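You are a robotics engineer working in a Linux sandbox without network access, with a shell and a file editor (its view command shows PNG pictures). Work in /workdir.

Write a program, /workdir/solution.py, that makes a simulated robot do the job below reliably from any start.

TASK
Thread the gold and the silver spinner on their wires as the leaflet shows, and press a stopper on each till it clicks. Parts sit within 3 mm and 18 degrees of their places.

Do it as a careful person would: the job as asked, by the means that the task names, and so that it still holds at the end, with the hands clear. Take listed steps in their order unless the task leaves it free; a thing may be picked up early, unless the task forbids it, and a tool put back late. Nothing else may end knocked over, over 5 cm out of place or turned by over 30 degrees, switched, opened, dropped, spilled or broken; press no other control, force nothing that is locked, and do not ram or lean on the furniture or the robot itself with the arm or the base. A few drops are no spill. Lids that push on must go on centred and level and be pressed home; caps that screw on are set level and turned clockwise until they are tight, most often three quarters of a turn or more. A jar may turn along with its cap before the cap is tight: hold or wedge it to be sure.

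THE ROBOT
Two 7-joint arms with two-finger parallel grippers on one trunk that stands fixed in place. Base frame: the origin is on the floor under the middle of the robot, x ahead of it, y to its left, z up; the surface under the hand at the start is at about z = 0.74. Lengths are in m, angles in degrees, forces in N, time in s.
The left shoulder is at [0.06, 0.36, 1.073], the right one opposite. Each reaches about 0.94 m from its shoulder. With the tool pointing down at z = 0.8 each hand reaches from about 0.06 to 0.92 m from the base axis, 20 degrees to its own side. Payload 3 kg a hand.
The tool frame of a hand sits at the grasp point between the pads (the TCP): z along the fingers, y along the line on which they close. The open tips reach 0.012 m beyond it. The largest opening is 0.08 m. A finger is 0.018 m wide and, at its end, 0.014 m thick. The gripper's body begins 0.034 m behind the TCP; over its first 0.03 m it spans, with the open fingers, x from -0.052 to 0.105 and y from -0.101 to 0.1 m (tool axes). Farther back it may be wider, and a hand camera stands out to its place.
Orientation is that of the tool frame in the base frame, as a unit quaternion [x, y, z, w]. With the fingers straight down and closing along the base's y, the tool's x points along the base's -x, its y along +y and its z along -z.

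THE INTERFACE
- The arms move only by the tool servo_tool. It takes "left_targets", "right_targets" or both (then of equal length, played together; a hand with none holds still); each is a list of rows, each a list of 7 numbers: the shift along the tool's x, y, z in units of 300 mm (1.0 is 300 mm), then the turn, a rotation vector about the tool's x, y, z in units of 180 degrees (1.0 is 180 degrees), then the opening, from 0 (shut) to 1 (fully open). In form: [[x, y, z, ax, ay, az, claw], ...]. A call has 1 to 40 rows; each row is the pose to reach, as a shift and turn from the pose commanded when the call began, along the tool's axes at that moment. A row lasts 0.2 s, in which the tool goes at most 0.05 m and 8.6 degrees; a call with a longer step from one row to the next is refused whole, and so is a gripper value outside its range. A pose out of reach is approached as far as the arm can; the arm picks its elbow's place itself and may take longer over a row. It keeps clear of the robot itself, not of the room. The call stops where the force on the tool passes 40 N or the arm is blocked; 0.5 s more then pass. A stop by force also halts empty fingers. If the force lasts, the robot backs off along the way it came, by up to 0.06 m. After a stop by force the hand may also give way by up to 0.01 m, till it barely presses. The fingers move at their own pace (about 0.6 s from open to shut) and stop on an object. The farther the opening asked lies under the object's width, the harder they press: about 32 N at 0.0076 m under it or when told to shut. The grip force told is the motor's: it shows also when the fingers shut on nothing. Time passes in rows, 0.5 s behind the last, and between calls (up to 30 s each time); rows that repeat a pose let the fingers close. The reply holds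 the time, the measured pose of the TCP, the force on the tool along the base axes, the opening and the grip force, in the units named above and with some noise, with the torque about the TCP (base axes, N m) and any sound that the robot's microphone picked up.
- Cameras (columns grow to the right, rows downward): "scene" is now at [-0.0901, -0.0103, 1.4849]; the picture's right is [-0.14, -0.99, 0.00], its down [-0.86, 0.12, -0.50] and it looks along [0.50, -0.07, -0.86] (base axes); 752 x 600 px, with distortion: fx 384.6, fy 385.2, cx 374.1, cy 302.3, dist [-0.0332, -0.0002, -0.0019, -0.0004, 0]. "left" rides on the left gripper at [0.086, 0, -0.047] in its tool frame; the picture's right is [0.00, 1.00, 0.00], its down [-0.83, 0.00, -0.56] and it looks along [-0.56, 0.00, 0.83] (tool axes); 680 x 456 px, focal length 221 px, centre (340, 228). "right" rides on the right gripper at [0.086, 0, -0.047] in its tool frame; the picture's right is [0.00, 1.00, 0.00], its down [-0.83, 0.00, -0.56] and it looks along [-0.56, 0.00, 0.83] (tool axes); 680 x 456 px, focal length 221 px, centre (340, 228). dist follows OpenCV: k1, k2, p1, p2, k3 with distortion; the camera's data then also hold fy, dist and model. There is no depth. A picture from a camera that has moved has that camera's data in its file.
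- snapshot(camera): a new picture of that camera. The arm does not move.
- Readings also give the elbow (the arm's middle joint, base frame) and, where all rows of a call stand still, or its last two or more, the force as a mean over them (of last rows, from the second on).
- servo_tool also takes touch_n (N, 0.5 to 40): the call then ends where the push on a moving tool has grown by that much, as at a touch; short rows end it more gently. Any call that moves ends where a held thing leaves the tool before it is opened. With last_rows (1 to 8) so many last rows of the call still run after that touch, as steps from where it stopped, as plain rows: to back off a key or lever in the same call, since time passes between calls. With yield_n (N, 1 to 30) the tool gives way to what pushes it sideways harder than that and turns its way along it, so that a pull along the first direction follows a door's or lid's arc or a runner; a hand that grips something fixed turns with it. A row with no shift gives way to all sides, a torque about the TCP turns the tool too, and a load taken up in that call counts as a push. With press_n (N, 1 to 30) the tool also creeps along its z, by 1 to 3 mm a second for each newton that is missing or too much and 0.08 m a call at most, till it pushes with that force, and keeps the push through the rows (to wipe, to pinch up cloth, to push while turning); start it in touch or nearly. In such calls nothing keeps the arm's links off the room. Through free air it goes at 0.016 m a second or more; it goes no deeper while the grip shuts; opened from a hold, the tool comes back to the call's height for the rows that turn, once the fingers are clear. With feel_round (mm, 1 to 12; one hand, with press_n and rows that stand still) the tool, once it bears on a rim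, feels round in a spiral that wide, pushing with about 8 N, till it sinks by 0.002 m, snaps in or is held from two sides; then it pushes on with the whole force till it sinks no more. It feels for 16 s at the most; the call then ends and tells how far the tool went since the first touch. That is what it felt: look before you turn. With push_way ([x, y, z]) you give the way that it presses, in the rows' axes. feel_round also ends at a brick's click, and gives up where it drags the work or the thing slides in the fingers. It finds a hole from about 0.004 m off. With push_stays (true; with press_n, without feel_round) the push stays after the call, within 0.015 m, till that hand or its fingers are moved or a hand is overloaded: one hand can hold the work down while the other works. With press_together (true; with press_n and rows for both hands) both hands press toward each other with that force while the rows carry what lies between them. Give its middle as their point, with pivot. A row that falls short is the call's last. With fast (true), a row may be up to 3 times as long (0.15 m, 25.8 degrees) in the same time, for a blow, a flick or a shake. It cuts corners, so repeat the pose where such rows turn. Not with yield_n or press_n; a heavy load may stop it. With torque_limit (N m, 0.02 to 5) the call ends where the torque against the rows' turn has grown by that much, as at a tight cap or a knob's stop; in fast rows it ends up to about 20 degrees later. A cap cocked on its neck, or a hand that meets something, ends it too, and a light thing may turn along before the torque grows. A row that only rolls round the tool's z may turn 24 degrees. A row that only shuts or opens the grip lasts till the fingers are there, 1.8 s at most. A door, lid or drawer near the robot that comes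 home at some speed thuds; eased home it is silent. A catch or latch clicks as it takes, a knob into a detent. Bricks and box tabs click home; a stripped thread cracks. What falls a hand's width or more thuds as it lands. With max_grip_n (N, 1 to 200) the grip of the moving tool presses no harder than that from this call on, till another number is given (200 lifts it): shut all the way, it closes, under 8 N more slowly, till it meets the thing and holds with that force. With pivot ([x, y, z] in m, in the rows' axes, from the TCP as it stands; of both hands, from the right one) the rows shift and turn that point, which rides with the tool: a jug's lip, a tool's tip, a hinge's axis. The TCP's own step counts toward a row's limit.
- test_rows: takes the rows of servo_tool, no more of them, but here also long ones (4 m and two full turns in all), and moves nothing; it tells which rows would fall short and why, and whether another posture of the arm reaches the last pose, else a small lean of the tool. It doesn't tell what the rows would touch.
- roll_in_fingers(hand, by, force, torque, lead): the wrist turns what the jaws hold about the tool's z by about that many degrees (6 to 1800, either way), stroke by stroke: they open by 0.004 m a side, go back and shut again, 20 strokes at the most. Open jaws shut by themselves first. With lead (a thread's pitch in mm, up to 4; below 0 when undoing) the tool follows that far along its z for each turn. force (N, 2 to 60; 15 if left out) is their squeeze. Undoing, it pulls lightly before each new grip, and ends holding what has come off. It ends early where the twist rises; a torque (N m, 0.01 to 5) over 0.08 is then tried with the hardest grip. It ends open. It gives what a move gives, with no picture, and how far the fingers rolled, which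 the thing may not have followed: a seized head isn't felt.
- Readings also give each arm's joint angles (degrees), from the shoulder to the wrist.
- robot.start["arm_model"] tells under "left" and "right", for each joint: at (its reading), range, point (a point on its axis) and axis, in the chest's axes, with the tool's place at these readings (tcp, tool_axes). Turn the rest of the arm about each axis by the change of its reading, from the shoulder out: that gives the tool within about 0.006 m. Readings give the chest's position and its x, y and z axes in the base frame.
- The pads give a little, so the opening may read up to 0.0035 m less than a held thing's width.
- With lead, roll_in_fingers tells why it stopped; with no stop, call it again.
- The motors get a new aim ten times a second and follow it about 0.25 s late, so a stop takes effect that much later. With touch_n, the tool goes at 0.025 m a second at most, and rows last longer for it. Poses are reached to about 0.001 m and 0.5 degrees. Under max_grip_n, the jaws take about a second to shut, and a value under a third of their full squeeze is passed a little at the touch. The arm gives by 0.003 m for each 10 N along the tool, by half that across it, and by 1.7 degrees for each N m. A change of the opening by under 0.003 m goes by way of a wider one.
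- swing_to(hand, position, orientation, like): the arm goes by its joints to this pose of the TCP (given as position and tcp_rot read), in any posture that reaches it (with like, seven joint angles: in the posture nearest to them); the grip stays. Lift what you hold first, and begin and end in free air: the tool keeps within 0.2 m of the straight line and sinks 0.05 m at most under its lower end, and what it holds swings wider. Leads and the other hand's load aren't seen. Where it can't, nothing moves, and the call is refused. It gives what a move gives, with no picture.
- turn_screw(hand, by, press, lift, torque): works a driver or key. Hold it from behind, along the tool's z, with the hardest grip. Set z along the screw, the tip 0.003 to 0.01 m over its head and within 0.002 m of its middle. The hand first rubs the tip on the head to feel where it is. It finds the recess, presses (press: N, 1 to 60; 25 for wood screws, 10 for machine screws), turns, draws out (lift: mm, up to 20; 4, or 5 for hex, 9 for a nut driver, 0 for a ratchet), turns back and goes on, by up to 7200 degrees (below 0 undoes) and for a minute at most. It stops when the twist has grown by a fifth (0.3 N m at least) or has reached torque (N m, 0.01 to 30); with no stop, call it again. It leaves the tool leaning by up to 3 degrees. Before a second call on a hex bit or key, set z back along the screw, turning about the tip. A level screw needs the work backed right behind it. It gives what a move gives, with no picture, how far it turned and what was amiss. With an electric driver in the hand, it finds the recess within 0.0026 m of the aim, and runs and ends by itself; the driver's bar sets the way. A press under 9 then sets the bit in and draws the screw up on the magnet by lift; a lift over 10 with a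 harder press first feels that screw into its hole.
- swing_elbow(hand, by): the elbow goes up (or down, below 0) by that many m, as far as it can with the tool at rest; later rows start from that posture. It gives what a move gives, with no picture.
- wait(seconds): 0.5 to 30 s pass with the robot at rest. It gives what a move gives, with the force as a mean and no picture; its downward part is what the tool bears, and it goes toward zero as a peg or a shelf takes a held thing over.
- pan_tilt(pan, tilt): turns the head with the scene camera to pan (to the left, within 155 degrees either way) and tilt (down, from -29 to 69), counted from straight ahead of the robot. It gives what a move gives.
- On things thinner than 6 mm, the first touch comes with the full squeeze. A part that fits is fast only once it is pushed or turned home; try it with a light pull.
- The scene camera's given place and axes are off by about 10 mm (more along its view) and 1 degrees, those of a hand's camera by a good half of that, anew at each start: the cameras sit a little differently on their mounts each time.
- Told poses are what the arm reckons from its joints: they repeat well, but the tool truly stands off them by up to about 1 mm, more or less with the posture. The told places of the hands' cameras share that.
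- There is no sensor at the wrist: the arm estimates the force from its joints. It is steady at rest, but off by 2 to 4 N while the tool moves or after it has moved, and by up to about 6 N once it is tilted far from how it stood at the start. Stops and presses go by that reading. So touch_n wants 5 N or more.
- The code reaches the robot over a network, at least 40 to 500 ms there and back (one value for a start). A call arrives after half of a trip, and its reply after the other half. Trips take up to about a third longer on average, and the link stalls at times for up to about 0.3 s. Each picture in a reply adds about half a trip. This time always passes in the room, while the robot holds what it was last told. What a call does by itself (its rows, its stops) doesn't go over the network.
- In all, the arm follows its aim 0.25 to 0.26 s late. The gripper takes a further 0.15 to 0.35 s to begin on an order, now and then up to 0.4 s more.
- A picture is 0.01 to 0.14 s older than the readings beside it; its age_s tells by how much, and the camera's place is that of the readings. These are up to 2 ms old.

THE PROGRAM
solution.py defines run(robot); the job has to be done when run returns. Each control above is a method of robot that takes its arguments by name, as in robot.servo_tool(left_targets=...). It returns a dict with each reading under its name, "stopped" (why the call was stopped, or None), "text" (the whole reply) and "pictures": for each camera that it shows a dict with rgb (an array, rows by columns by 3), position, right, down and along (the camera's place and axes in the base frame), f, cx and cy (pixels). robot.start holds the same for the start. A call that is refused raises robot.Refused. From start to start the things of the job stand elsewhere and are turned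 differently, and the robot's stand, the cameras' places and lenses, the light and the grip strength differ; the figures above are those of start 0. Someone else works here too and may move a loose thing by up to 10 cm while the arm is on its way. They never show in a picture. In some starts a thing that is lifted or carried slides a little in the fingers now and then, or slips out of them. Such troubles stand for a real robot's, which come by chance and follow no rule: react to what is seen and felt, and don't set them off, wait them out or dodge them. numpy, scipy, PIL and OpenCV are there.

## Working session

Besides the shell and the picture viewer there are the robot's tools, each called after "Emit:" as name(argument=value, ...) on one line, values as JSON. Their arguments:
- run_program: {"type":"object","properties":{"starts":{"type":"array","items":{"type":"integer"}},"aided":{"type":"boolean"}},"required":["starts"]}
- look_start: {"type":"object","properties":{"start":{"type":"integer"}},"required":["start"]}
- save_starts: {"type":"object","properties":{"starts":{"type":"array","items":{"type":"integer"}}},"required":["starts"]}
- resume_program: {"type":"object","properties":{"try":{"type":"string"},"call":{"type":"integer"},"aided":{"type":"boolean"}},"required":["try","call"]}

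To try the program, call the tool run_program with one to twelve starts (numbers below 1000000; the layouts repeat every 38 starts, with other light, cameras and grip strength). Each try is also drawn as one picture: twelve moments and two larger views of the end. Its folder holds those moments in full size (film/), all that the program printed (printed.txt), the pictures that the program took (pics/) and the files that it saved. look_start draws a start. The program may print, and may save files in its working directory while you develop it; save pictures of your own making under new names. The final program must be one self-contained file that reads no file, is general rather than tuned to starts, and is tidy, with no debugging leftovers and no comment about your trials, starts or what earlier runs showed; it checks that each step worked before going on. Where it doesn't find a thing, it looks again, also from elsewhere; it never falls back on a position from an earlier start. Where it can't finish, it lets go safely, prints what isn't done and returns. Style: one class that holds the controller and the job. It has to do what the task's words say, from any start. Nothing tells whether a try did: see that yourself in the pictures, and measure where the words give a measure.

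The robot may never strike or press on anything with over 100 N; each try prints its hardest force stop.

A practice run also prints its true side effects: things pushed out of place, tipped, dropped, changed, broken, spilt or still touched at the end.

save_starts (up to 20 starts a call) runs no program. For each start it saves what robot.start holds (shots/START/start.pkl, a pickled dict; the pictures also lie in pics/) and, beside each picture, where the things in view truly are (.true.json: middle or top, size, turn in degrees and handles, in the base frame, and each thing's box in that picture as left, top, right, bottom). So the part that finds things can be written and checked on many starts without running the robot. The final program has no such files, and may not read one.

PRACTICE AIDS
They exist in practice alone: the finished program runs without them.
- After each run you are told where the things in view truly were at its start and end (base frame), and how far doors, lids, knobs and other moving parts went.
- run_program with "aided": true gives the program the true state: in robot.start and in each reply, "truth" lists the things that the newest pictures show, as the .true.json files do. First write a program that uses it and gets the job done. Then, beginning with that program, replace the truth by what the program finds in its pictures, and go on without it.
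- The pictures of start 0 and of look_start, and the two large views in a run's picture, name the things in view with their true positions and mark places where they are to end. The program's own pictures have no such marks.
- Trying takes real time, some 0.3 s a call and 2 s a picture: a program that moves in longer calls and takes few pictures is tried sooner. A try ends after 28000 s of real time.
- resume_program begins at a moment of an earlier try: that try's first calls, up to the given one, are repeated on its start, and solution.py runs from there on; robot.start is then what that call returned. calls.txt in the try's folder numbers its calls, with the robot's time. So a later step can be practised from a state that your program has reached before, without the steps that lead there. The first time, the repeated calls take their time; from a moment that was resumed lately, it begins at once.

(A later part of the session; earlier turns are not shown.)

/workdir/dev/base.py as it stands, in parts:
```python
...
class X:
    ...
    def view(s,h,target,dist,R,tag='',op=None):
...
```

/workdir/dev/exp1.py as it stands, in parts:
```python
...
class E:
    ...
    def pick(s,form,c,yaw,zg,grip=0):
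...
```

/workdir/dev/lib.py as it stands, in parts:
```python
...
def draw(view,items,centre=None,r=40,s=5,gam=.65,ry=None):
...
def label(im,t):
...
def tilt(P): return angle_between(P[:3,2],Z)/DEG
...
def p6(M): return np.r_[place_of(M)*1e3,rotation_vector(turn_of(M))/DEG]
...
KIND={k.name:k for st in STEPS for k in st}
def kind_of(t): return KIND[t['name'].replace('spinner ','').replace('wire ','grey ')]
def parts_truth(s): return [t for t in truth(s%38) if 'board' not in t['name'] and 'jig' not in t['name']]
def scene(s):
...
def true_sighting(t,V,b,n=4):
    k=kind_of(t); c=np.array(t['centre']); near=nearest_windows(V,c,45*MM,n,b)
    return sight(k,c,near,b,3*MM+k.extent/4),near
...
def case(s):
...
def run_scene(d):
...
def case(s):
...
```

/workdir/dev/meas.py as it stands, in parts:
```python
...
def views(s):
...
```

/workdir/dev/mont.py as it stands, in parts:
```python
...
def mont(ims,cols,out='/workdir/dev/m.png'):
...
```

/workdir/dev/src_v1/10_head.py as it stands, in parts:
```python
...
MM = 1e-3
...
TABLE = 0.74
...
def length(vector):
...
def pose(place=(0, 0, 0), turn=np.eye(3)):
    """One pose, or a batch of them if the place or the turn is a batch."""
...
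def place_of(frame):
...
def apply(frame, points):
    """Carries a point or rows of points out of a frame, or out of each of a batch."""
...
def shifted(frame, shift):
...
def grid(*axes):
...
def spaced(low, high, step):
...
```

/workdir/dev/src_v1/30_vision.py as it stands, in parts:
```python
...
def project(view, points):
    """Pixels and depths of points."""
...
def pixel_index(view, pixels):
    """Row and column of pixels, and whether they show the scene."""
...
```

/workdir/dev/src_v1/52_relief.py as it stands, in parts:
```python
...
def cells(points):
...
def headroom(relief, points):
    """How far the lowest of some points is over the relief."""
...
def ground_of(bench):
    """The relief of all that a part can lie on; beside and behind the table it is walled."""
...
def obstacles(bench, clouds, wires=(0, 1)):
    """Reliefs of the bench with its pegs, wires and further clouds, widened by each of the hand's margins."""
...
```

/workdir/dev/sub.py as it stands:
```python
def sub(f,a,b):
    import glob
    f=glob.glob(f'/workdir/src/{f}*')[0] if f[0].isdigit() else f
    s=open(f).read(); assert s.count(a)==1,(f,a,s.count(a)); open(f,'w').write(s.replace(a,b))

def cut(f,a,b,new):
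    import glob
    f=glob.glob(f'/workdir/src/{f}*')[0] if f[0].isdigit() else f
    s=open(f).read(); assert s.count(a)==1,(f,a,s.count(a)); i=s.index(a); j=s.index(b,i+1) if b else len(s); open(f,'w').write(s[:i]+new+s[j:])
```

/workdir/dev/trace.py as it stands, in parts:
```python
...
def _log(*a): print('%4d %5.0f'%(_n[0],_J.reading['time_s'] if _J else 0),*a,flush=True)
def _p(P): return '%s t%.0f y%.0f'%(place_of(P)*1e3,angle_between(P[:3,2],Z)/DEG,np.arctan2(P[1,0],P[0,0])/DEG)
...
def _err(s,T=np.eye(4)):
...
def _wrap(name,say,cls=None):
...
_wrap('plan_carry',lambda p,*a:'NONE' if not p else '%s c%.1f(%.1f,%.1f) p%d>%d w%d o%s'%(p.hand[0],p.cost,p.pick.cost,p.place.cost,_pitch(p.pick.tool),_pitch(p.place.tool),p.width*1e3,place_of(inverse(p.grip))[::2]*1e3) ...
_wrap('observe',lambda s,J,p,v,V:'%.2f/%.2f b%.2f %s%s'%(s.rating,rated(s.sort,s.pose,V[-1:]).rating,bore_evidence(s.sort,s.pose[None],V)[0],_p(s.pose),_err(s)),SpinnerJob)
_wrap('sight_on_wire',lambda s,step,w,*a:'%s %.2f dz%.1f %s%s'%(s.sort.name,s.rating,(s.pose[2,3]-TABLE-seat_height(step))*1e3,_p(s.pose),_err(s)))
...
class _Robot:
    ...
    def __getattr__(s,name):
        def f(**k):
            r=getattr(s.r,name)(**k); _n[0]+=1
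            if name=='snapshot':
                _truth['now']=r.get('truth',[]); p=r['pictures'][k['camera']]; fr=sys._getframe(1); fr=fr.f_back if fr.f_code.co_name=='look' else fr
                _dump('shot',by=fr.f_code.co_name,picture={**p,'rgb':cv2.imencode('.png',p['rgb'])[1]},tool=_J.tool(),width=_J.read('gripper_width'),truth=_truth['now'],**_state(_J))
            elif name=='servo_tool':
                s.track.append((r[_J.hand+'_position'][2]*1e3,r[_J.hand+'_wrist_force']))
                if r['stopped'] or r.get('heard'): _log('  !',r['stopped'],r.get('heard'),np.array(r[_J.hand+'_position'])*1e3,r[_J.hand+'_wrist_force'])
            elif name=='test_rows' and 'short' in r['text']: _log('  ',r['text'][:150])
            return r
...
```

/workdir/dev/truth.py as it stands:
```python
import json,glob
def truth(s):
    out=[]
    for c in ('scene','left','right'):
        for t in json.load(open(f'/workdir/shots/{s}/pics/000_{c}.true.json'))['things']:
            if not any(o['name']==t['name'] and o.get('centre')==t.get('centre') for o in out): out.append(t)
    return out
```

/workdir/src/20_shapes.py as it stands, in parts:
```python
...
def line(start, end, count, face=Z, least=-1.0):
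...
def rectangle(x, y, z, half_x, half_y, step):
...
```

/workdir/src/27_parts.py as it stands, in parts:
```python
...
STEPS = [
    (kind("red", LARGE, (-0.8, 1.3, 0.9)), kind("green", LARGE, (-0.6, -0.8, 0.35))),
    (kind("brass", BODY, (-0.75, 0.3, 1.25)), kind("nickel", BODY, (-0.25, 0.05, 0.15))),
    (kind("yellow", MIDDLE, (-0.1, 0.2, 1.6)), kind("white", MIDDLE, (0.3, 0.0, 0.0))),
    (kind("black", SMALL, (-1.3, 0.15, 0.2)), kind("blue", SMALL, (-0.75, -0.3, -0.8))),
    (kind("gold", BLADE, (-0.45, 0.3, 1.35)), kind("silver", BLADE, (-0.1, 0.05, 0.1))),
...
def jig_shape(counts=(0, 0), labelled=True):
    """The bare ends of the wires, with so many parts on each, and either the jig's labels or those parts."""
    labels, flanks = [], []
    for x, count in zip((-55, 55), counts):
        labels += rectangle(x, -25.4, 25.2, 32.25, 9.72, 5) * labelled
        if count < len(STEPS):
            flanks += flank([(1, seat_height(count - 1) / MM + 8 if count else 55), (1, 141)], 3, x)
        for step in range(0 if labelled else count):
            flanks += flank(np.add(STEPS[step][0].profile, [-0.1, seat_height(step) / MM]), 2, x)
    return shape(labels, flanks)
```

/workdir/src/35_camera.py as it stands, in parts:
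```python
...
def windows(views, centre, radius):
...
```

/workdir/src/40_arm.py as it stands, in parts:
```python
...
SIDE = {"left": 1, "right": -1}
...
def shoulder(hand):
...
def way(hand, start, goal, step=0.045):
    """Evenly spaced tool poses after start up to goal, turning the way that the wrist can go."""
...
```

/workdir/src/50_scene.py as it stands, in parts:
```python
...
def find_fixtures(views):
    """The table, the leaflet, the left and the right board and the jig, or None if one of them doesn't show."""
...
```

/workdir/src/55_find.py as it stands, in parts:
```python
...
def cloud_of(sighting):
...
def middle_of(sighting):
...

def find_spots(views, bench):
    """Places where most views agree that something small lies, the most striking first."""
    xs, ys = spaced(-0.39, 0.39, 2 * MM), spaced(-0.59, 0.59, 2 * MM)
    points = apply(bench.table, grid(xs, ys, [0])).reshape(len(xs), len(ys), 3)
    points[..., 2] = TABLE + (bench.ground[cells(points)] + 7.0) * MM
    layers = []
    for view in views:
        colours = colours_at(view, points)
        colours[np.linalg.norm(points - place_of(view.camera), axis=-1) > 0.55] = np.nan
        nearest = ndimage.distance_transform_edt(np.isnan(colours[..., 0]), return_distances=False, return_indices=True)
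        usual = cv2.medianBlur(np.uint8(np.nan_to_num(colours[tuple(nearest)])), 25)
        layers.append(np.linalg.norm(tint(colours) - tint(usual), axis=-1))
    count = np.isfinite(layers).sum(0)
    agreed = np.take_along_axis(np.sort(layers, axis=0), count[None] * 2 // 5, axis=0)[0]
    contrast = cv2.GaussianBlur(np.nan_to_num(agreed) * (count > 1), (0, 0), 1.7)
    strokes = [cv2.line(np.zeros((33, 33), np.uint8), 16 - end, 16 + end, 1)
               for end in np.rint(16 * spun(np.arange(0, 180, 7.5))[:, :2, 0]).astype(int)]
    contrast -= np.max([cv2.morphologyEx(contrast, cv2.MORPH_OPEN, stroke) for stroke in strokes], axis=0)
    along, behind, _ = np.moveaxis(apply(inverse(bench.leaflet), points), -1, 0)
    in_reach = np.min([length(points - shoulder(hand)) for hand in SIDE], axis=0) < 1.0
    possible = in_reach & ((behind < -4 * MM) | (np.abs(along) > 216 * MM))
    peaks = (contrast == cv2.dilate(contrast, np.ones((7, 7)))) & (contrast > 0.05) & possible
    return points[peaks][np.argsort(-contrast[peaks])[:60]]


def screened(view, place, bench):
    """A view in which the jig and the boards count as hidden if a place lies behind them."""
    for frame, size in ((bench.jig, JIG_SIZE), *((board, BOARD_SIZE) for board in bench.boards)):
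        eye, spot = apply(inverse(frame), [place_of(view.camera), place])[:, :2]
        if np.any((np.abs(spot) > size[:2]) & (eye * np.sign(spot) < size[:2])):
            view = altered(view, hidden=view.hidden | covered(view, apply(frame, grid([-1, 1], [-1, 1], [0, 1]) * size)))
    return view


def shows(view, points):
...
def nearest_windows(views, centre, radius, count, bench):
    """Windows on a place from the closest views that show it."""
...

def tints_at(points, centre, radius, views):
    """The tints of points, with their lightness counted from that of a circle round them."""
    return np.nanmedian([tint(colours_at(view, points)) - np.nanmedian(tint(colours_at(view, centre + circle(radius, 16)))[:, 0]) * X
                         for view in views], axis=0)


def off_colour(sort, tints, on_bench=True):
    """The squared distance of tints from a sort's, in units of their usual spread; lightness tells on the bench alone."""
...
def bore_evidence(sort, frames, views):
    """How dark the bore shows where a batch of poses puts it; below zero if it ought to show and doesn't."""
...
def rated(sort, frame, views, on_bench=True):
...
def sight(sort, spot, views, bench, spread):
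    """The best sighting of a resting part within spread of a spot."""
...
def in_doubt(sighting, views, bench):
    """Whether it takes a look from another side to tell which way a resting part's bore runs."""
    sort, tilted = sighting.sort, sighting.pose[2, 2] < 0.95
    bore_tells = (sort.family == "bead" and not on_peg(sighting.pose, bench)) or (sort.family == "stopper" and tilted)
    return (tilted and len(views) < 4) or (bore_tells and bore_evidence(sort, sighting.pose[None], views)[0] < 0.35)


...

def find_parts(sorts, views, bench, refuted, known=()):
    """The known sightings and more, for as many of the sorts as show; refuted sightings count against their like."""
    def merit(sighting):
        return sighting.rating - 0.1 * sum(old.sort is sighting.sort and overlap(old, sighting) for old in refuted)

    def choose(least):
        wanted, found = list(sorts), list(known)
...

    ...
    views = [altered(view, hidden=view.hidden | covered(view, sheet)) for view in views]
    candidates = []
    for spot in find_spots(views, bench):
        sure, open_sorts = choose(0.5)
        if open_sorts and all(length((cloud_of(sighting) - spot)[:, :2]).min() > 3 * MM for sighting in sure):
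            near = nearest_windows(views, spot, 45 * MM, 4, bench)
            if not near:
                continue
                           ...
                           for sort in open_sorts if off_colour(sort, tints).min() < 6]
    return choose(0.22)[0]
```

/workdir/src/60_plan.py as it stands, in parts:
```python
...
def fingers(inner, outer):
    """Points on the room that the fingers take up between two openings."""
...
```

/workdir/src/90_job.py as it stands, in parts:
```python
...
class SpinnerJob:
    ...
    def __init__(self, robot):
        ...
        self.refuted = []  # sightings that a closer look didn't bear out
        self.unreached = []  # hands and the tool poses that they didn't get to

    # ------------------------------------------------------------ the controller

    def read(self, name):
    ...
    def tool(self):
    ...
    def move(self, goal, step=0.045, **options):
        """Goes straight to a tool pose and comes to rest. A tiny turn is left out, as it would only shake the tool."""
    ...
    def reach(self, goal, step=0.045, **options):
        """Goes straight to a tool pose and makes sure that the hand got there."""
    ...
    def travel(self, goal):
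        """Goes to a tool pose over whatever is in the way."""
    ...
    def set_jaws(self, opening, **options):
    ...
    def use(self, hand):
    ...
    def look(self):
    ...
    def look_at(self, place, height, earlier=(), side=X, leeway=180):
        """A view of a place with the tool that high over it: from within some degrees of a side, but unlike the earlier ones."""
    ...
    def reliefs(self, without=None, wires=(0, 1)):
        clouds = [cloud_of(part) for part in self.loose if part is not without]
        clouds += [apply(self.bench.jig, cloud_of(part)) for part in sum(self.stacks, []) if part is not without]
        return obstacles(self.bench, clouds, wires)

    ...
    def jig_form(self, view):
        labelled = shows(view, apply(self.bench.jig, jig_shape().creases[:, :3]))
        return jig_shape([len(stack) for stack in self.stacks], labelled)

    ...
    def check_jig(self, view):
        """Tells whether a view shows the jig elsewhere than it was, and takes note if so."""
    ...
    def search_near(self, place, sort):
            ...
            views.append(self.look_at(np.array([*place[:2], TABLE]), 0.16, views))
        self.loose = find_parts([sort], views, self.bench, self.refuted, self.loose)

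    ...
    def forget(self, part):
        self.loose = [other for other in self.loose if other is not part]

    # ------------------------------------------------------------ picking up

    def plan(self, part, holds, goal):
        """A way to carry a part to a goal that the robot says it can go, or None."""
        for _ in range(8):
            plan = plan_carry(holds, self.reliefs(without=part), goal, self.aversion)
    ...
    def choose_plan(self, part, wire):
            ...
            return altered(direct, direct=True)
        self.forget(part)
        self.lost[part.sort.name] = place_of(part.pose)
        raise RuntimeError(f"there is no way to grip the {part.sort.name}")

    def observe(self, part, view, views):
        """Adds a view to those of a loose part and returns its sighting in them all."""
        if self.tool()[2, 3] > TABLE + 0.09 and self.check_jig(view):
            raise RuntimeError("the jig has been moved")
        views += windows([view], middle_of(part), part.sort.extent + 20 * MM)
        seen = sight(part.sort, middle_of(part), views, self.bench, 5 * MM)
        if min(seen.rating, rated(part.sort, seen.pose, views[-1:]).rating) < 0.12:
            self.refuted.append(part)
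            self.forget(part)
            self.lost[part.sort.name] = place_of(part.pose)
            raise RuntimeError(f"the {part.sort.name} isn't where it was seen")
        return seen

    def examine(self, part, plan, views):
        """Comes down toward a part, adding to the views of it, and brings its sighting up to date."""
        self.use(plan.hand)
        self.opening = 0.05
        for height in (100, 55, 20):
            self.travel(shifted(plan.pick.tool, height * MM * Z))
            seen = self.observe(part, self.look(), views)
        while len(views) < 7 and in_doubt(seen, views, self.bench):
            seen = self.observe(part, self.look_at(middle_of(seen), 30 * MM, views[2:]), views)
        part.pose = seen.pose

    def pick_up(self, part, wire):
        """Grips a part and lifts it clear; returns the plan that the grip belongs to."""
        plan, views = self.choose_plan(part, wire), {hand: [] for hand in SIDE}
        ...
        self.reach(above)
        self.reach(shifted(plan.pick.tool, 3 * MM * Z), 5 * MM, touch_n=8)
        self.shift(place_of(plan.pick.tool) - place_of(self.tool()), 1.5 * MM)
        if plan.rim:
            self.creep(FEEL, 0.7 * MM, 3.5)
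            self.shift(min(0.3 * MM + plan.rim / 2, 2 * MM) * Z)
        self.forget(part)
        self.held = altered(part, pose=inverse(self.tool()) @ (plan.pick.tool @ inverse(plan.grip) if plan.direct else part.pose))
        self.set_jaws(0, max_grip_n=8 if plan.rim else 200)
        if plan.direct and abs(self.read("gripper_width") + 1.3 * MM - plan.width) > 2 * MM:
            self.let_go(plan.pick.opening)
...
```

View /workdir/dev/m.png

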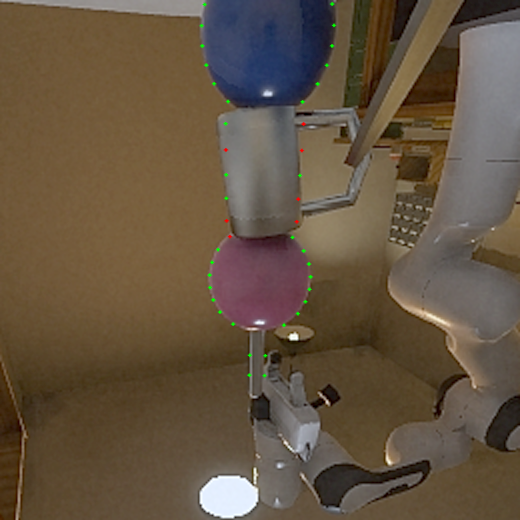

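```bash
cd /workdir && export OMP_NUM_THREADS=1; cat > /tmp/e.py <<'E'
import sys; sys.path.insert(0,'/workdir/dev')
from sub import *
sub('27','''        for step in range(0 if labelled else count):
''','''        for step in range(0 if labelled else count)[-3:]:
''')
sub('27',"and either the jig's labels or those parts.","and either the jig's labels or the top parts.")
cut('90','    def observe','    def pick_up','''    def observe(self, part, view, views):
        """Adds a view to those of a loose part and brings its sighting up to date."""
        if self.tool()[2, 3] > TABLE + 0.09 and self.check_jig(view):
            raise RuntimeError("the jig has been moved")
        for near in windows([view], middle_of(part), part.sort.extent + 20 * MM):
            views.append(screened(near, middle_of(part), self.bench))
            if shows(views[-1], apply(part.pose, part.sort.inside)):
                seen = sight(part.sort, middle_of(part), views, self.bench, 5 * MM)
                if seen.rating < 0.19 or rated(part.sort, seen.pose, views[-1:]).rating < 0.1:
                    self.refuted.append(part)
                    self.lose(part)
                    raise RuntimeError(f"the {part.sort.name} isn't where it was seen")
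                part.pose, part.rating = seen.pose, seen.rating

    def examine(self, part, plan, views):
        """Comes down toward a part while looking at it, and looks from other sides too if that leaves a doubt."""
        self.use(plan.hand)
        self.opening = 0.05
        for height in (100, 55, 20):
            self.travel(shifted(plan.pick.tool, height * MM * Z))
            self.observe(part, self.look(), views)
        for _ in range(7 - len(views)):
            if in_doubt(part, views, self.bench):
                self.observe(part, self.look_at(middle_of(part), 30 * MM, views[2:]), views)

''')
sub('90','''        self.loose = [other for other in self.loose if other is not part]
''','''        self.loose = [other for other in self.loose if other is not part]
        self.snags = []

    def lose(self, part):
        self.forget(part)
        self.lost[part.sort.name] = middle_of(part)
''')
sub('90','''        self.forget(part)
        self.lost[part.sort.name] = place_of(part.pose)
        raise RuntimeError(f"there is no way''','''        self.lose(part)
        raise RuntimeError(f"there is no way''')
sub('90','''        self.unreached = []  # hands and the tool poses that they didn't get to
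''','''        self.unreached = []  # hands and the tool poses that they didn't get to
        self.snags = []  # clouds of points where the fingertips came down on something unforeseen
''')
sub('90','''        clouds = [cloud_of(part) for part in self.loose if part is not without]
''','''        clouds = [cloud_of(part) for part in self.loose if part is not without] + self.snags
''')
sub('90','''        self.reach(shifted(plan.pick.tool, 3 * MM * Z), 5 * MM, touch_n=8)
''','''        if not self.move(shifted(plan.pick.tool, 3 * MM * Z), 5 * MM, touch_n=8):
            jaws = fingers(self.opening, self.opening)
            self.snags.append(apply(self.tool(), jaws[jaws[:, 2] > 11 * MM]))
            raise RuntimeError(f"the fingers met something beside the {part.sort.name}")
''')
sub('90','''        self.set_jaws(0, max_grip_n=8 if plan.rim else 200)
''','''        if plan.rim:
            self.set_jaws(0, max_grip_n=8)
        self.set_jaws(0, max_grip_n=200)
''')
sub('55','''    return (tilted and len(views) < 4) or (bore_tells and bore_evidence(sort, sighting.pose[None], views)[0] < 0.35)
''','''    showing = sum(shows(view, apply(sighting.pose, sort.inside)) for view in views)
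    return (showing < 2 or (tilted and len(views) < 4)
            or (bore_tells and bore_evidence(sort, sighting.pose[None], views)[0] < 0.35))
''')
sub('55','''    """Whether it takes a look from another side to tell which way a resting part's bore runs."""''','''    """Whether it takes a look from another side to tell how a resting part lies."""''')
sub('55','''def find_parts(sorts, views, bench, refuted, known=()):
    """The known sightings and more, for as many of the sorts as show; refuted sightings count against their like."""
''','''def find_parts(sorts, views, bench, refuted, known=(), place=None):
    """The known sightings and more, for as many of the sorts as show anywhere or, plainly, round a place.

    Refuted sightings count against their like.
    """
''')
sub('55','''    candidates = []
    for spot in find_spots(views, bench):
''','''    candidates, spots = [], find_spots(views, bench)
    if place is not None:
        spots = [over_ground(bench, place), *spots[length((spots - place)[:, :2]) < 0.2]]
    for spot in spots:
''')
sub('55','''    return choose(0.22)[0]''','''    return choose(0.22 if place is None else 0.27)[0]''')
sub('55','''def find_spots(views, bench):''','''def over_ground(bench, points):
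    """The places, straight over or under some points, at which a resting part's middle would be."""
    return points * [1, 1, 0] + np.multiply.outer(TABLE + (bench.ground[cells(points)] + 7.0) * MM, Z)


def find_spots(views, bench):''')
sub('55','''    points = apply(bench.table, grid(xs, ys, [0])).reshape(len(xs), len(ys), 3)
    points[..., 2] = TABLE + (bench.ground[cells(points)] + 7.0) * MM
''','''    points = over_ground(bench, apply(bench.table, grid(xs, ys, [0]))).reshape(len(xs), len(ys), 3)
''')
sub('90','''self.refuted, self.loose)''','''self.refuted, self.loose, place)''')
sub('/workdir/dev/trace.py','''_wrap('observe',lambda s,J,p,v,V:'%.2f/%.2f b%.2f %s%s'%(s.rating,rated(s.sort,s.pose,V[-1:]).rating,bore_evidence(s.sort,s.pose[None],V)[0],_p(s.pose),_err(s)),SpinnerJob)''','''_wrap('sight',lambda s,k,c,V,*a:sys._getframe(2).f_code.co_name=='observe' and '%.2f/%.2f b%.2f %s%s'%(s.rating,rated(s.sort,s.pose,V[-1:]).rating,bore_evidence(s.sort,s.pose[None],V)[0],_p(s.pose),_err(s)))''')
sub('/workdir/dev/trace.py','''_log('  !',r['stopped'],''','''_log('  !',(r['stopped'] or '').replace('the force on the tool','F').split(';')[0][11:75],''')
E
python /tmp/e.py
cat > dev/find0.py <<'E'
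exec(open('/workdir/dev/lib.py').read())
for d in sys.argv[1:]:
    if d.isdigit(): V,b0=scene(int(d)); T=parts_truth(int(d))
    else: V,b0,T=run_scene(d)
    t0=time.process_time(); b=find_fixtures([v for k,v in enumerate(V) if k%8 in (0,3,5)])
    if not b: print(d,'NO BENCH'); continue
    b.ground=ground_of(b); t1=time.process_time(); F=find_parts([s for st in STEPS for s in st],V,b,[]); o=[]; used=[]
    if np.abs(b.jig-b0.jig).max()>.02: o.append('JIG %s'%p6(b.jig))
    for f in F:
        c=[t for t in T if kind_of(t) is f.sort]; t=c and min(c,key=lambda t:length(middle_of(f)-t['centre'])); e=length(middle_of(f)-t['centre'])*1e3 if c else 999
        if e>6: o.append('FALSE %s %.2f %s e%d'%(f.sort.name,f.rating,np.rint(middle_of(f)*1e3),e))
        else:
            used.append(t)
            if f.rating<.35: o.append('%s %.2f'%(f.sort.name,f.rating))
    o+=['MISS %s %s t%d'%(t['name'],t['centre'],t['tilt']) for t in T if not any(t is u for u in used)]
    print(d,'%d+%ds'%(t1-t0,time.process_time()-t1),'; '.join(o),flush=True)
E
L="0 3 6 11 15 16 21 25 29 $(cd runs; ls -d 015_start1 017_* 018_* 022_* 019_start9)"; echo $L | tr ' ' '\n' | xargs -P2 -n3 python dev/find0.py > /tmp/find0.txt 2>&1 &
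sleep 570; cat /tmp/find0.txt
```

```text
11 7+70s 
0 6+71s 
15 5+60s 
3 5+72s 
16 5+37s 
6 5+85s FALSE silver blade 0.43 [ 855. -242.  761.] e105; MISS silver spinner blade [0.797, -0.155, 0.746] t52
21 5+96s 
015_start1 6+44s FALSE silver blade 0.51 [741. -28. 751.] e7; MISS silver spinner blade [0.742, -0.026, 0.744] t40
25 6+54s 
017_start10 5+56s 
017_start12 5+36s 
29 5+72s FALSE gold blade 0.45 [716. 404. 744.] e9; MISS gold spinner blade [0.718, 0.413, 0.747] t120
```

```bash
cd /workdir && cat dev/plan0.py dev/show0.py dev/why3.py; sleep 500; tail -n +13 /tmp/find0.txt
```

```text
exec(open('/workdir/dev/lib.py').read())
for s in sorted(int(f[:-4]) for f in os.listdir('dev/cases'))[int(sys.argv[1])::2] if len(sys.argv[1])==1 else eval(sys.argv[1]):
    b,L=case(s); counts=[0,0]; o=[]; t00=time.time()
    for step in range(7):
        for w in (0,1):
            t0=time.time(); f=[f for f in L if f.sort is STEPS[step][w]]; counts[w]+=1
            if not f: continue
            f=f[0]; L=[g for g in L if g is not f]
            if len(sys.argv)>2 and step!=4: continue
            C=[cloud_of(g) for g in L]+stack_clouds(b.jig,[counts[0]-(w==0),counts[1]-(w==1)]); R=obstacles(b,C)
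            G=wire_goal(b.jig,w,step,obstacles(b,C,[1-w])); p=plan_carry([true_hold(f)],R,G,lambda h,t:0)
            if not p or p.cost>12 or p.pick.cost>6:
                o.append('%s t%d %s sp%d'%(f.sort.name,tilt(f.pose),describe(p),p and G.spins[p.place.index] or 0))
                if not p or p.pick.cost>6: o[-1]+=' ROUGH '+describe(plan_carry(rough_holds(f),R,table_goal(b,R,place_of(f.pose),.02,0),lambda h,t:0))
    if o: print(s,'\n   '.join(o),flush=True)
exec(open('/workdir/dev/lib.py').read())
ims=[]
for a in sys.argv[1:]:
    s,n,*i=a.split(':'); s=int(s); b,L=case(s); f=[f for f in L if f.sort.name.startswith(n)][int(i[0]) if i else 0]; V=views_of(s)
    v=min([v for v in V if pixel_index(v,project(v,middle_of(f))[0])[2]],key=lambda v:length(place_of(v.camera)-middle_of(f)))
    ims.append(topview(b,L,f,txt='%s t%d roll%d\nr%.2f leaf%d'%(a,tilt(f.pose),np.arcsin(f.pose[2,1])/DEG,min(length((place_of(f.pose)-shoulder(h))[:2]) for h in SIDE),apply(inverse(b.leaflet),place_of(f.pose))[1]*1e3)))
    ims.append(draw(v,[(f.sort.shape,f.pose)],centre=middle_of(f),r=40,s=3))
mont(ims,6)
exec(open('/workdir/dev/why.py').read().split("if __name__")[0])
def quick(holds,R):
    best=99
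    for h in holds:
      for hand in SIDE:
        spin,pitch,x=grid(h.spins,spaced(-50,50,10),[-5,0,5]).T
        T=(h.poses[:,None]@pose(h.waist*Z,attitude(spin,pitch))@pose(-(np.outer(x,X)+9*Z)*MM)).reshape(-1,4,4)
        s=best_stance(hand,T,strain(hand,T),h.width,R,best)
        if s: best=s.cost
    return best
for a in sys.argv[1:]:
    b,f,step,w,C=setting(a); jig=b.jig; o=[]; n=2*step+w
    for d in (0*X,X,-X,Y,-Y):
        b.jig=jig@pose(d*.04); b.ground=ground_of(b); R=obstacles(b,C[:len(C)-n]+stack_clouds(b.jig,[step+w,step]))
        o.append('%.1f'%quick(rough_holds(f),R))
    b.jig=pose([-1,0,0]); b.ground=ground_of(b); R=obstacles(b,C[:len(C)-n]); room=[]
    for d in (X,-X,Y,-Y):
        room.append(next((k for k in range(0,100,2) if R[1][cells(apply(jig@pose(d*k*MM),block((-100,-37.5,25),(100,37.5,25),2)))].max()>0),99))
    print(a,o,'room',room,'part in jig',apply(inverse(jig),place_of(f.pose))*1e3,'jig',p6(jig),flush=True)
017_start18 6+50s 
017_start13 5+95s grey stopper 0.35; grey stopper 0.35
017_start14 7+68s 
017_start19 7+89s 
017_start2 4+48s 
017_start17 4+51s 
017_start20 6+87s 
017_start9 6+113s FALSE grey stopper 0.35 [627. -66. 771.] e229; MISS wire stopper [0.833, 0.165, 0.746] t0
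017_start5 6+63s 
018_start23 5+46s 
017_start8 4+58s 
018_start30 4+66s 
```

```bash
cd /workdir && export OMP_NUM_THREADS=1; cat dev/why.py | head -12; cat > /tmp/a.py <<'E'
exec(open('/workdir/dev/lib.py').read())
ims=[]
for s,n in ((5,'grey'),(8,'nick'),(37,'sil'),(7,'gold')):
    b,L=case(s); f=max([f for f in L if f.sort.name.startswith(n)],key=lambda f:f.pose[0,3])
    R=obstacles(b,[cloud_of(g) for g in L if g is not f])[3]; im=cv2.applyColorMap(np.uint8(np.minimum(np.sqrt(R.astype(float))*20,255)),cv2.COLORMAP_BONE)[...,::-1].copy()
    im[cells(cloud_of(f))]=(255,0,0)
    for h in SIDE: cv2.line(im,tuple(int(v) for v in cells(shoulder(h))[::-1]),tuple(int(v) for v in cells(place_of(f.pose))[::-1]),(0,160,0),1)
    ims.append(label(cv2.resize(im[450:1100,400:1400][::-1,::-1],None,fx=.65,fy=.65,interpolation=cv2.INTER_AREA),'%d %s %s t%d'%(s,n,[round(length((place_of(f.pose)-shoulder(h))[:2]).item(),3) for h in SIDE],tilt(f.pose))))
mont(ims,2)
E
python /tmp/a.py
```

```text
exec(open('/workdir/dev/lib.py').read())
def setting(a):
    s,n,*i=a.split(':'); b,L=case(int(s)); f=[f for f in L if f.sort.name.startswith(n)][int(i[0]) if i else 0]
    step,w=next((k,w) for k in range(7) for w in (1,0) if STEPS[k][w] is f.sort); done=[STEPS[k][v] for k in range(7) for v in (0,1) if (k,v)<(step,w)]
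    C=[cloud_of(g) for g in L if g is not f and not any(g.sort is d for d in done)]+stack_clouds(b.jig,[step+w,step]); return b,f,step,w,C
def why(hand,T,width,R):
    J=apply(T,fingers(width-MM,width+6*MM)); U=apply(T,UPPER_HAND); W=wrist_of(hand,T); F=apply(W,FOREARM); u=clearances(R[6],U); fo=clearances(R[14],F)
    return '%s lean%.0f p%.0f roll%.0f yaw%.0f out%.3f strain%.1f tip%.1f/%.1f upper%.0f/%.0f@%s fore%.0f@%s'%(hand[0],lean_of(T),pitch_of(T),np.arcsin(T[2,1])/DEG,lean_and_yaw(hand,T)[1]/DEG,length(place_of(W)-shoulder(hand)),strain(hand,T),headroom(R[1],J)*1e3,headroom(R[3],J)*1e3,u.min()*1e3,headroom(R[14],U)*1e3,np.rint(UPPER_HAND[u.argmin()]*1e3),fo.min()*1e3,np.rint(FOREARM[fo.argmin()]*1e3))
if __name__=='__main__':
  for a in sys.argv[1:]:
    b,f,step,w,C=setting(a); R=obstacles(b,C); print(a); out=[]
    for h in rough_holds(f):
```

View /workdir/dev/m.png

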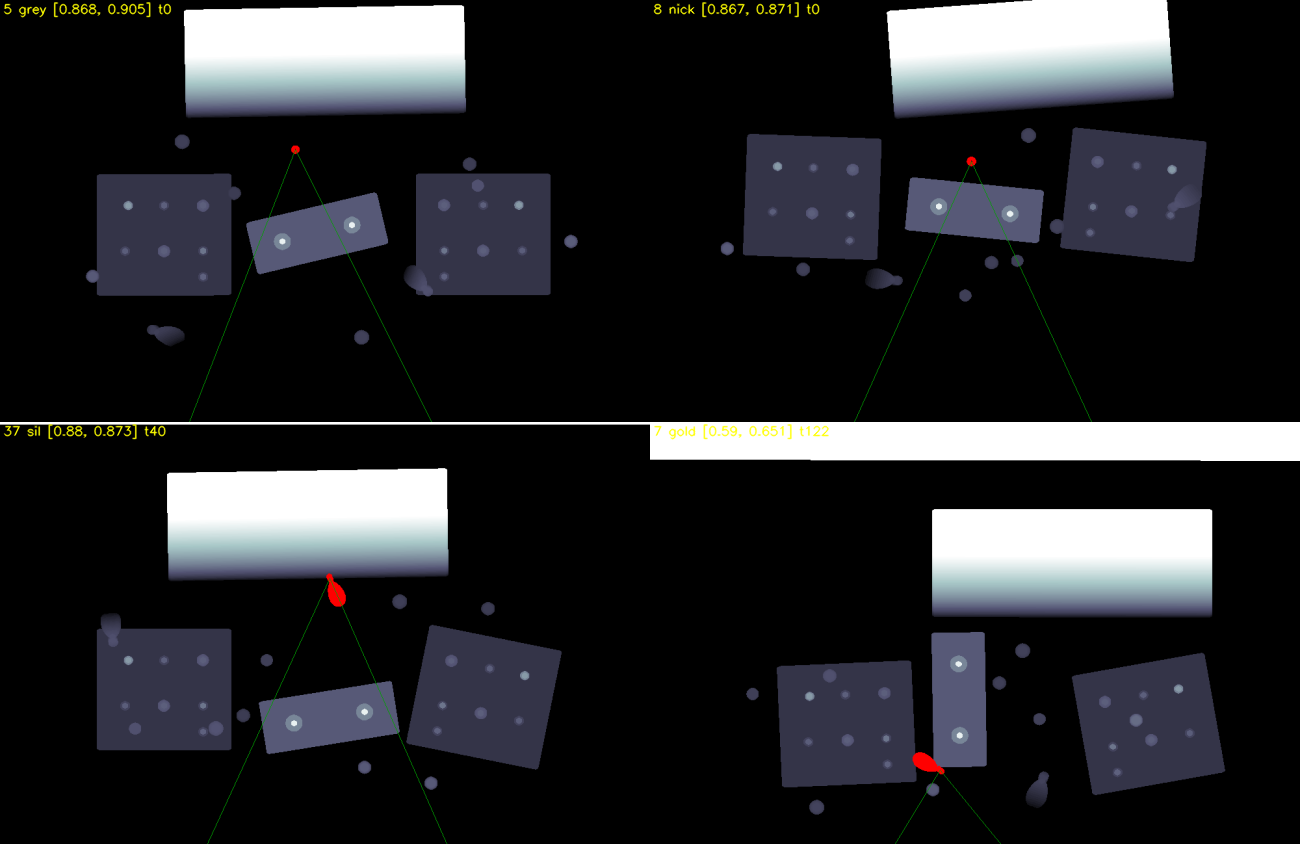

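```bash
cd /workdir && sleep 330; tail -n +25 /tmp/find0.txt; pgrep -f find0 | wc -l
```

```text
018_start31 5+71s 
018_start35 5+92s 
018_start33 6+66s 
018_start36 6+85s FALSE pink bead 0.46 [ 699. -266.  754.] e6; MISS pink bead [0.699, -0.267, 0.76] t0
018_start34 5+51s 
018_start37 5+60s silver blade 0.33; nickel body 0.32
019_start9 5+61s 
022_start20 5+62s 
022_start13 5+95s 
022_start22 6+92s FALSE gold blade 0.60 [776. 139. 757.] e14; MISS gold spinner blade [0.782, 0.149, 0.748] t52
022_start2 6+66s 
022_start4 5+34s grey stopper 0.25
2
```

```bash
cd /workdir && export OMP_NUM_THREADS=1; cat > dev/find1.py <<'E'
exec(open('/workdir/dev/lib.py').read())
ims=[]
for a in sys.argv[1:]:
    d,name=a.split(':')
    if d.isdigit(): V,b=scene(int(d)); T=parts_truth(int(d))
    else: V,b,T=run_scene(d)
    b.ground=ground_of(b); S=find_spots(V,b)
    for t in T:
        if not kind_of(t).name.startswith(name): continue
        k=kind_of(t); c=np.array(t['centre']); dist=length((S-c)[:,:2]); s,near=true_sighting(t,V,b)
        print(a,t['centre'],t['tilt'],'true fit %.2f t%d'%(s.rating,tilt(s.pose)),(middle_of(s)-c)*1e3)
        ims+=[label(draw(v,[(k.shape,s.pose)],c,28,4),a) for v in near[:3]]; w=None
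        for i in np.flatnonzero(dist<k.extent+.006):
            n=nearest_windows(V,S[i],45*MM,4,b); tints=tints_at(S[i]+grid(*[spaced(-6,6,3)]*2,[0,6])*MM,S[i],25*MM,n); f=sight(k,S[i],n,b,4*MM+.65*k.extent)
            print('  spot',i,(S[i]-c)*1e3,'off %.1f'%off_colour(k,tints).min(),'%.2f t%d'%(f.rating,tilt(f.pose)),(middle_of(f)-c)*1e3); w=w or (f,n)
        ims+=[draw(v,[(k.shape,w[0].pose)],c,28,4) for v in w[1][:3]] if w else [ims[-1]*0]*3
mont(ims,6)
E
python dev/find1.py 6:sil 022_start22:gold 29:gold 017_start9:grey
```

```text
6:sil [0.797, -0.155, 0.746] 52 true fit 0.35 t45 [-2.04 -1.16 -0.03]
  spot 8 [-5.07  5.35  1.  ] off 0.4 0.35 t45 [-2.05 -1.17 -0.02]
022_start22:gold [0.782, 0.149, 0.748] 52 true fit 0.60 t124 [ -6.55 -10.28   8.63]
  spot 2 [ 7.96 12.1  -1.  ] off 0.1 0.60 t123 [ -6.45 -10.21   8.85]
  spot 5 [-10.01  -7.93   8.  ] off 0.0 0.55 t52 [ 0.13  0.14 -0.2 ]
29:gold [0.718, 0.413, 0.747] 120 true fit 0.45 t40 [-2.31 -8.54 -3.59]
  spot 0 [-16.33  -4.98   0.  ] off 0.2 0.45 t39 [-2.46 -8.71 -3.49]
  spot 8 [19.67  3.05  0.  ] off 0.1 0.45 t40 [-2.39 -8.63 -3.45]
017_start9:grey [0.832, 0.035, 0.746] 0 true fit 0.49 t0 [ 0.28  0.4  -0.03]
  spot 9 [-5.99 -0.71  1.  ] off 0.1 0.49 t0 [ 0.26  0.39 -0.01]
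017_start9:grey [0.833, 0.165, 0.746] 0 true fit 0.35 t89 [-0.13  0.38 -0.14]
  spot 13 [-5.08  1.29  1.  ] off 0.1 0.34 t90 [-1.25  1.31 -0.31]
```

View /workdir/dev/m.png

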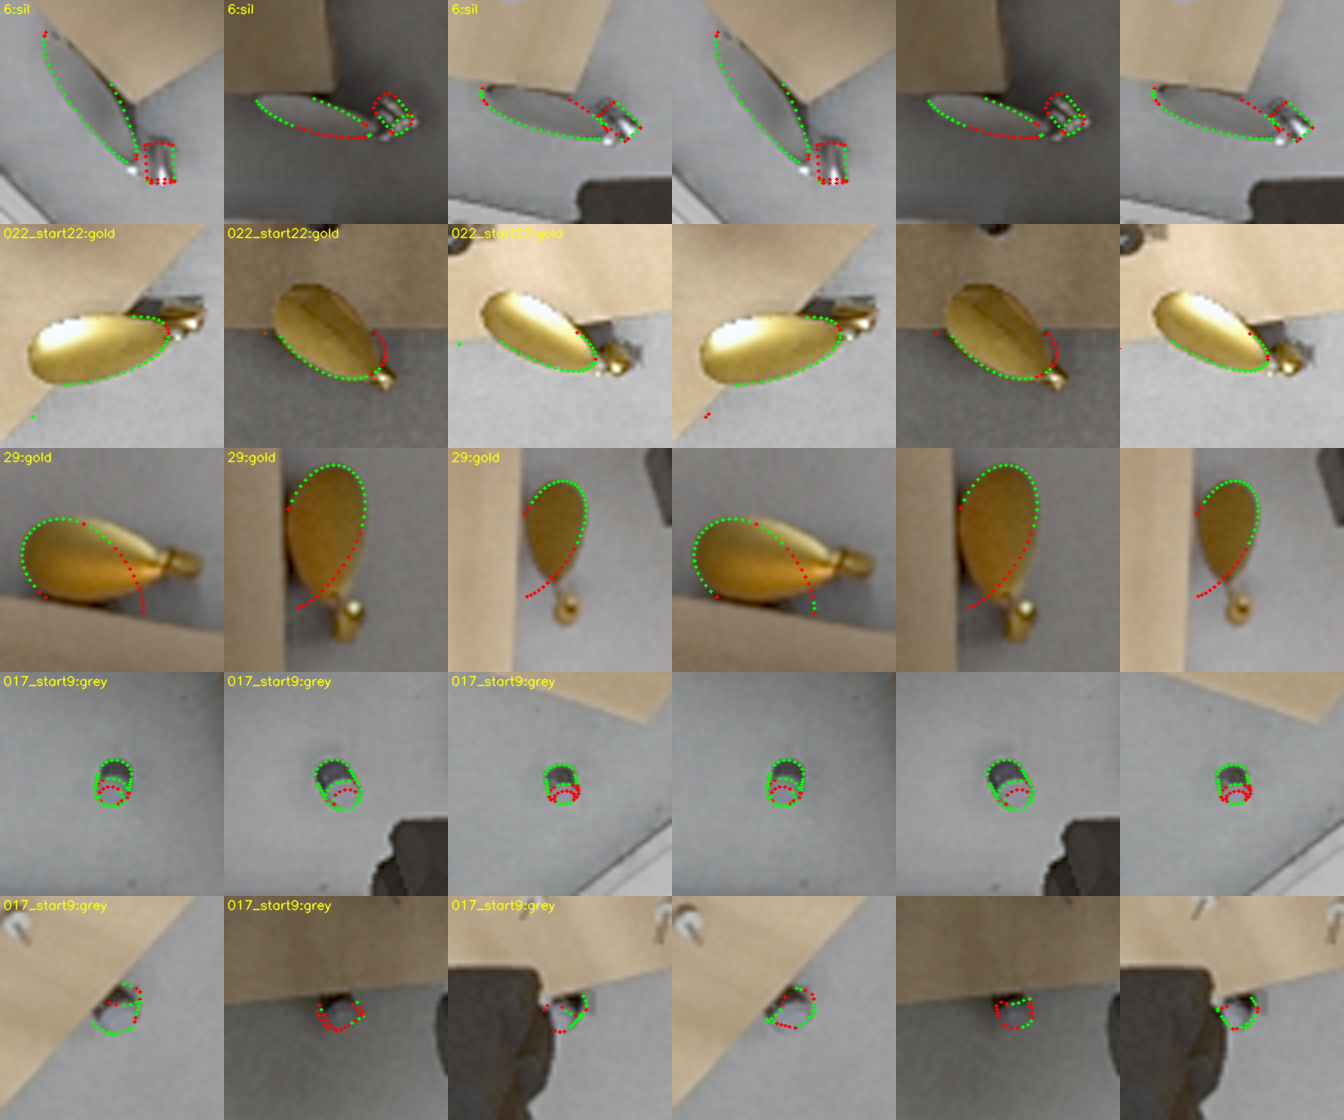

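```bash
cd /workdir && export OMP_NUM_THREADS=1; pkill -f find0; cat > /tmp/e.py <<'E'
import sys; sys.path.insert(0,'/workdir/dev')
from sub import *
cut('55','def screened','def tints_at','''def shows(view, points, ground):
    """Whether most of some points are in a view's picture, with no ground in the way."""
    points = np.atleast_2d(points)
    rays = np.linspace(points + 2 * MM * Z, place_of(view.camera), 100, axis=1)
    return np.mean(pixel_index(view, project(view, points)[0])[2] & (headroom(ground, rays) > 0)) > 0.6


def nearest_windows(views, centre, radius, count, ground):
    """Windows on a place from the closest views that show it."""
    showing = [view for view in views if shows(view, centre, ground)]
    showing.sort(key=lambda view: length(place_of(view.camera) - centre))
    return windows(showing[:count], centre, radius)


def clear_views(sighting, views, ground):
    return [view for view in views if shows(view, apply(sighting.pose, sighting.sort.inside), ground)]


''')
sub('55','nearest_windows(views, spot, 45 * MM, 4, bench)','nearest_windows(views, spot, 45 * MM, 4, bench.ground)')
sub('55','''    showing = sum(shows(view, apply(sighting.pose, sort.inside)) for view in views)
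    return (showing < 2 or''','''    return (len(clear_views(sighting, views, bench.ground)) < 2 or''')
cut('90','        for near in windows([view]','    def examine','''        newest = windows([view], middle_of(part), part.sort.extent + 20 * MM)
        views += newest
        if clear_views(part, newest, self.bench.ground):
            seen = sight(part.sort, middle_of(part), clear_views(part, views, self.bench.ground), self.bench, 5 * MM)
            if seen.rating < 0.19 or rated(part.sort, seen.pose, newest).rating < 0.1:
                self.refuted.append(part)
                self.lose(part)
                raise RuntimeError(f"the {part.sort.name} isn't where it was seen")
            part.pose, part.rating = seen.pose, seen.rating

''')
sub('90','jig_shape().creases[:, :3]))','jig_shape().creases[:, :3]))'.replace('))','))'))
cut('90','        labelled = shows(','        return jig_shape([len','''        labels = project(view, apply(self.bench.jig, jig_shape().creases[:, :3]))[0]
        labelled = pixel_index(view, labels)[2].mean() > 0.3
''')
sub('27','rectangle(x, -25.4, 25.2, 32.25, 9.72, 5) * labelled','rectangle(x, -25.4, 25.2, 32.25, 9.72, 5) if labelled else []')
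sub('/workdir/dev/lib.py','45*MM,n,b)','45*MM,n,b.ground)')
sub('/workdir/dev/find1.py','45*MM,4,b)','45*MM,4,b.ground)')
E
python /tmp/e.py; cat > dev/find2.py <<'E'
exec(open('/workdir/dev/lib.py').read())
ims=[]
for a in sys.argv[1:]:
    d,name,x,y,z=a.split(':')
    V,b=scene(int(d)) if d.isdigit() else run_scene(d)[:2]
    b.ground=ground_of(b); k=next(k for k in KIND.values() if k.name.startswith(name)); c=np.array([x,y,z],float)*MM; S=find_spots(V,b)
    s,n=max([(sight(k,p,n,b,4*MM+.65*k.extent),n) for p in S[length((S-c)[:,:2])<k.extent+.01] for n in [nearest_windows(V,p,45*MM,4,b.ground)]],key=lambda s:s[0].rating); print(a,s.rating,middle_of(s),tilt(s.pose),s.pose[2,1])
    ims+=[draw(v,[(k.shape,s.pose)],c,28,4) for v in n]
mont(ims,4)
E
python dev/find2.py 6:sil:855:-242:761 017_start9:grey:627:-66:771
```

```text
Traceback (most recent call last):
  File "/workdir/dev/find2.py", line 7, in <module>
    s,n=max([(sight(k,p,n,b,4*MM+.65*k.extent),n) for p in S[length((S-c)[:,:2])<k.extent+.01] for n in [nearest_windows(V,p,45*MM,4,b.ground)]],key=lambda s:s[0].rating); print(a,s.rating,middle_of(s),tilt(s.pose),s.pose[2,1])
        ~~~^^^^^^^^^^^^^^^^^^^^^^^^^^^^^^^^^^^^^^^^^^^^^^^^^^^^^^^^^^^^^^^^^^^^^^^^^^^^^^^^^^^^^^^^^^^^^^^^^^^^^^^^^^^^^^^^^^^^^^^^^^^^^^^^^^^^^^^^^^^^^^^^^^^^^^^^^^^^^^^
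ValueError: max() iterable argument is empty
```

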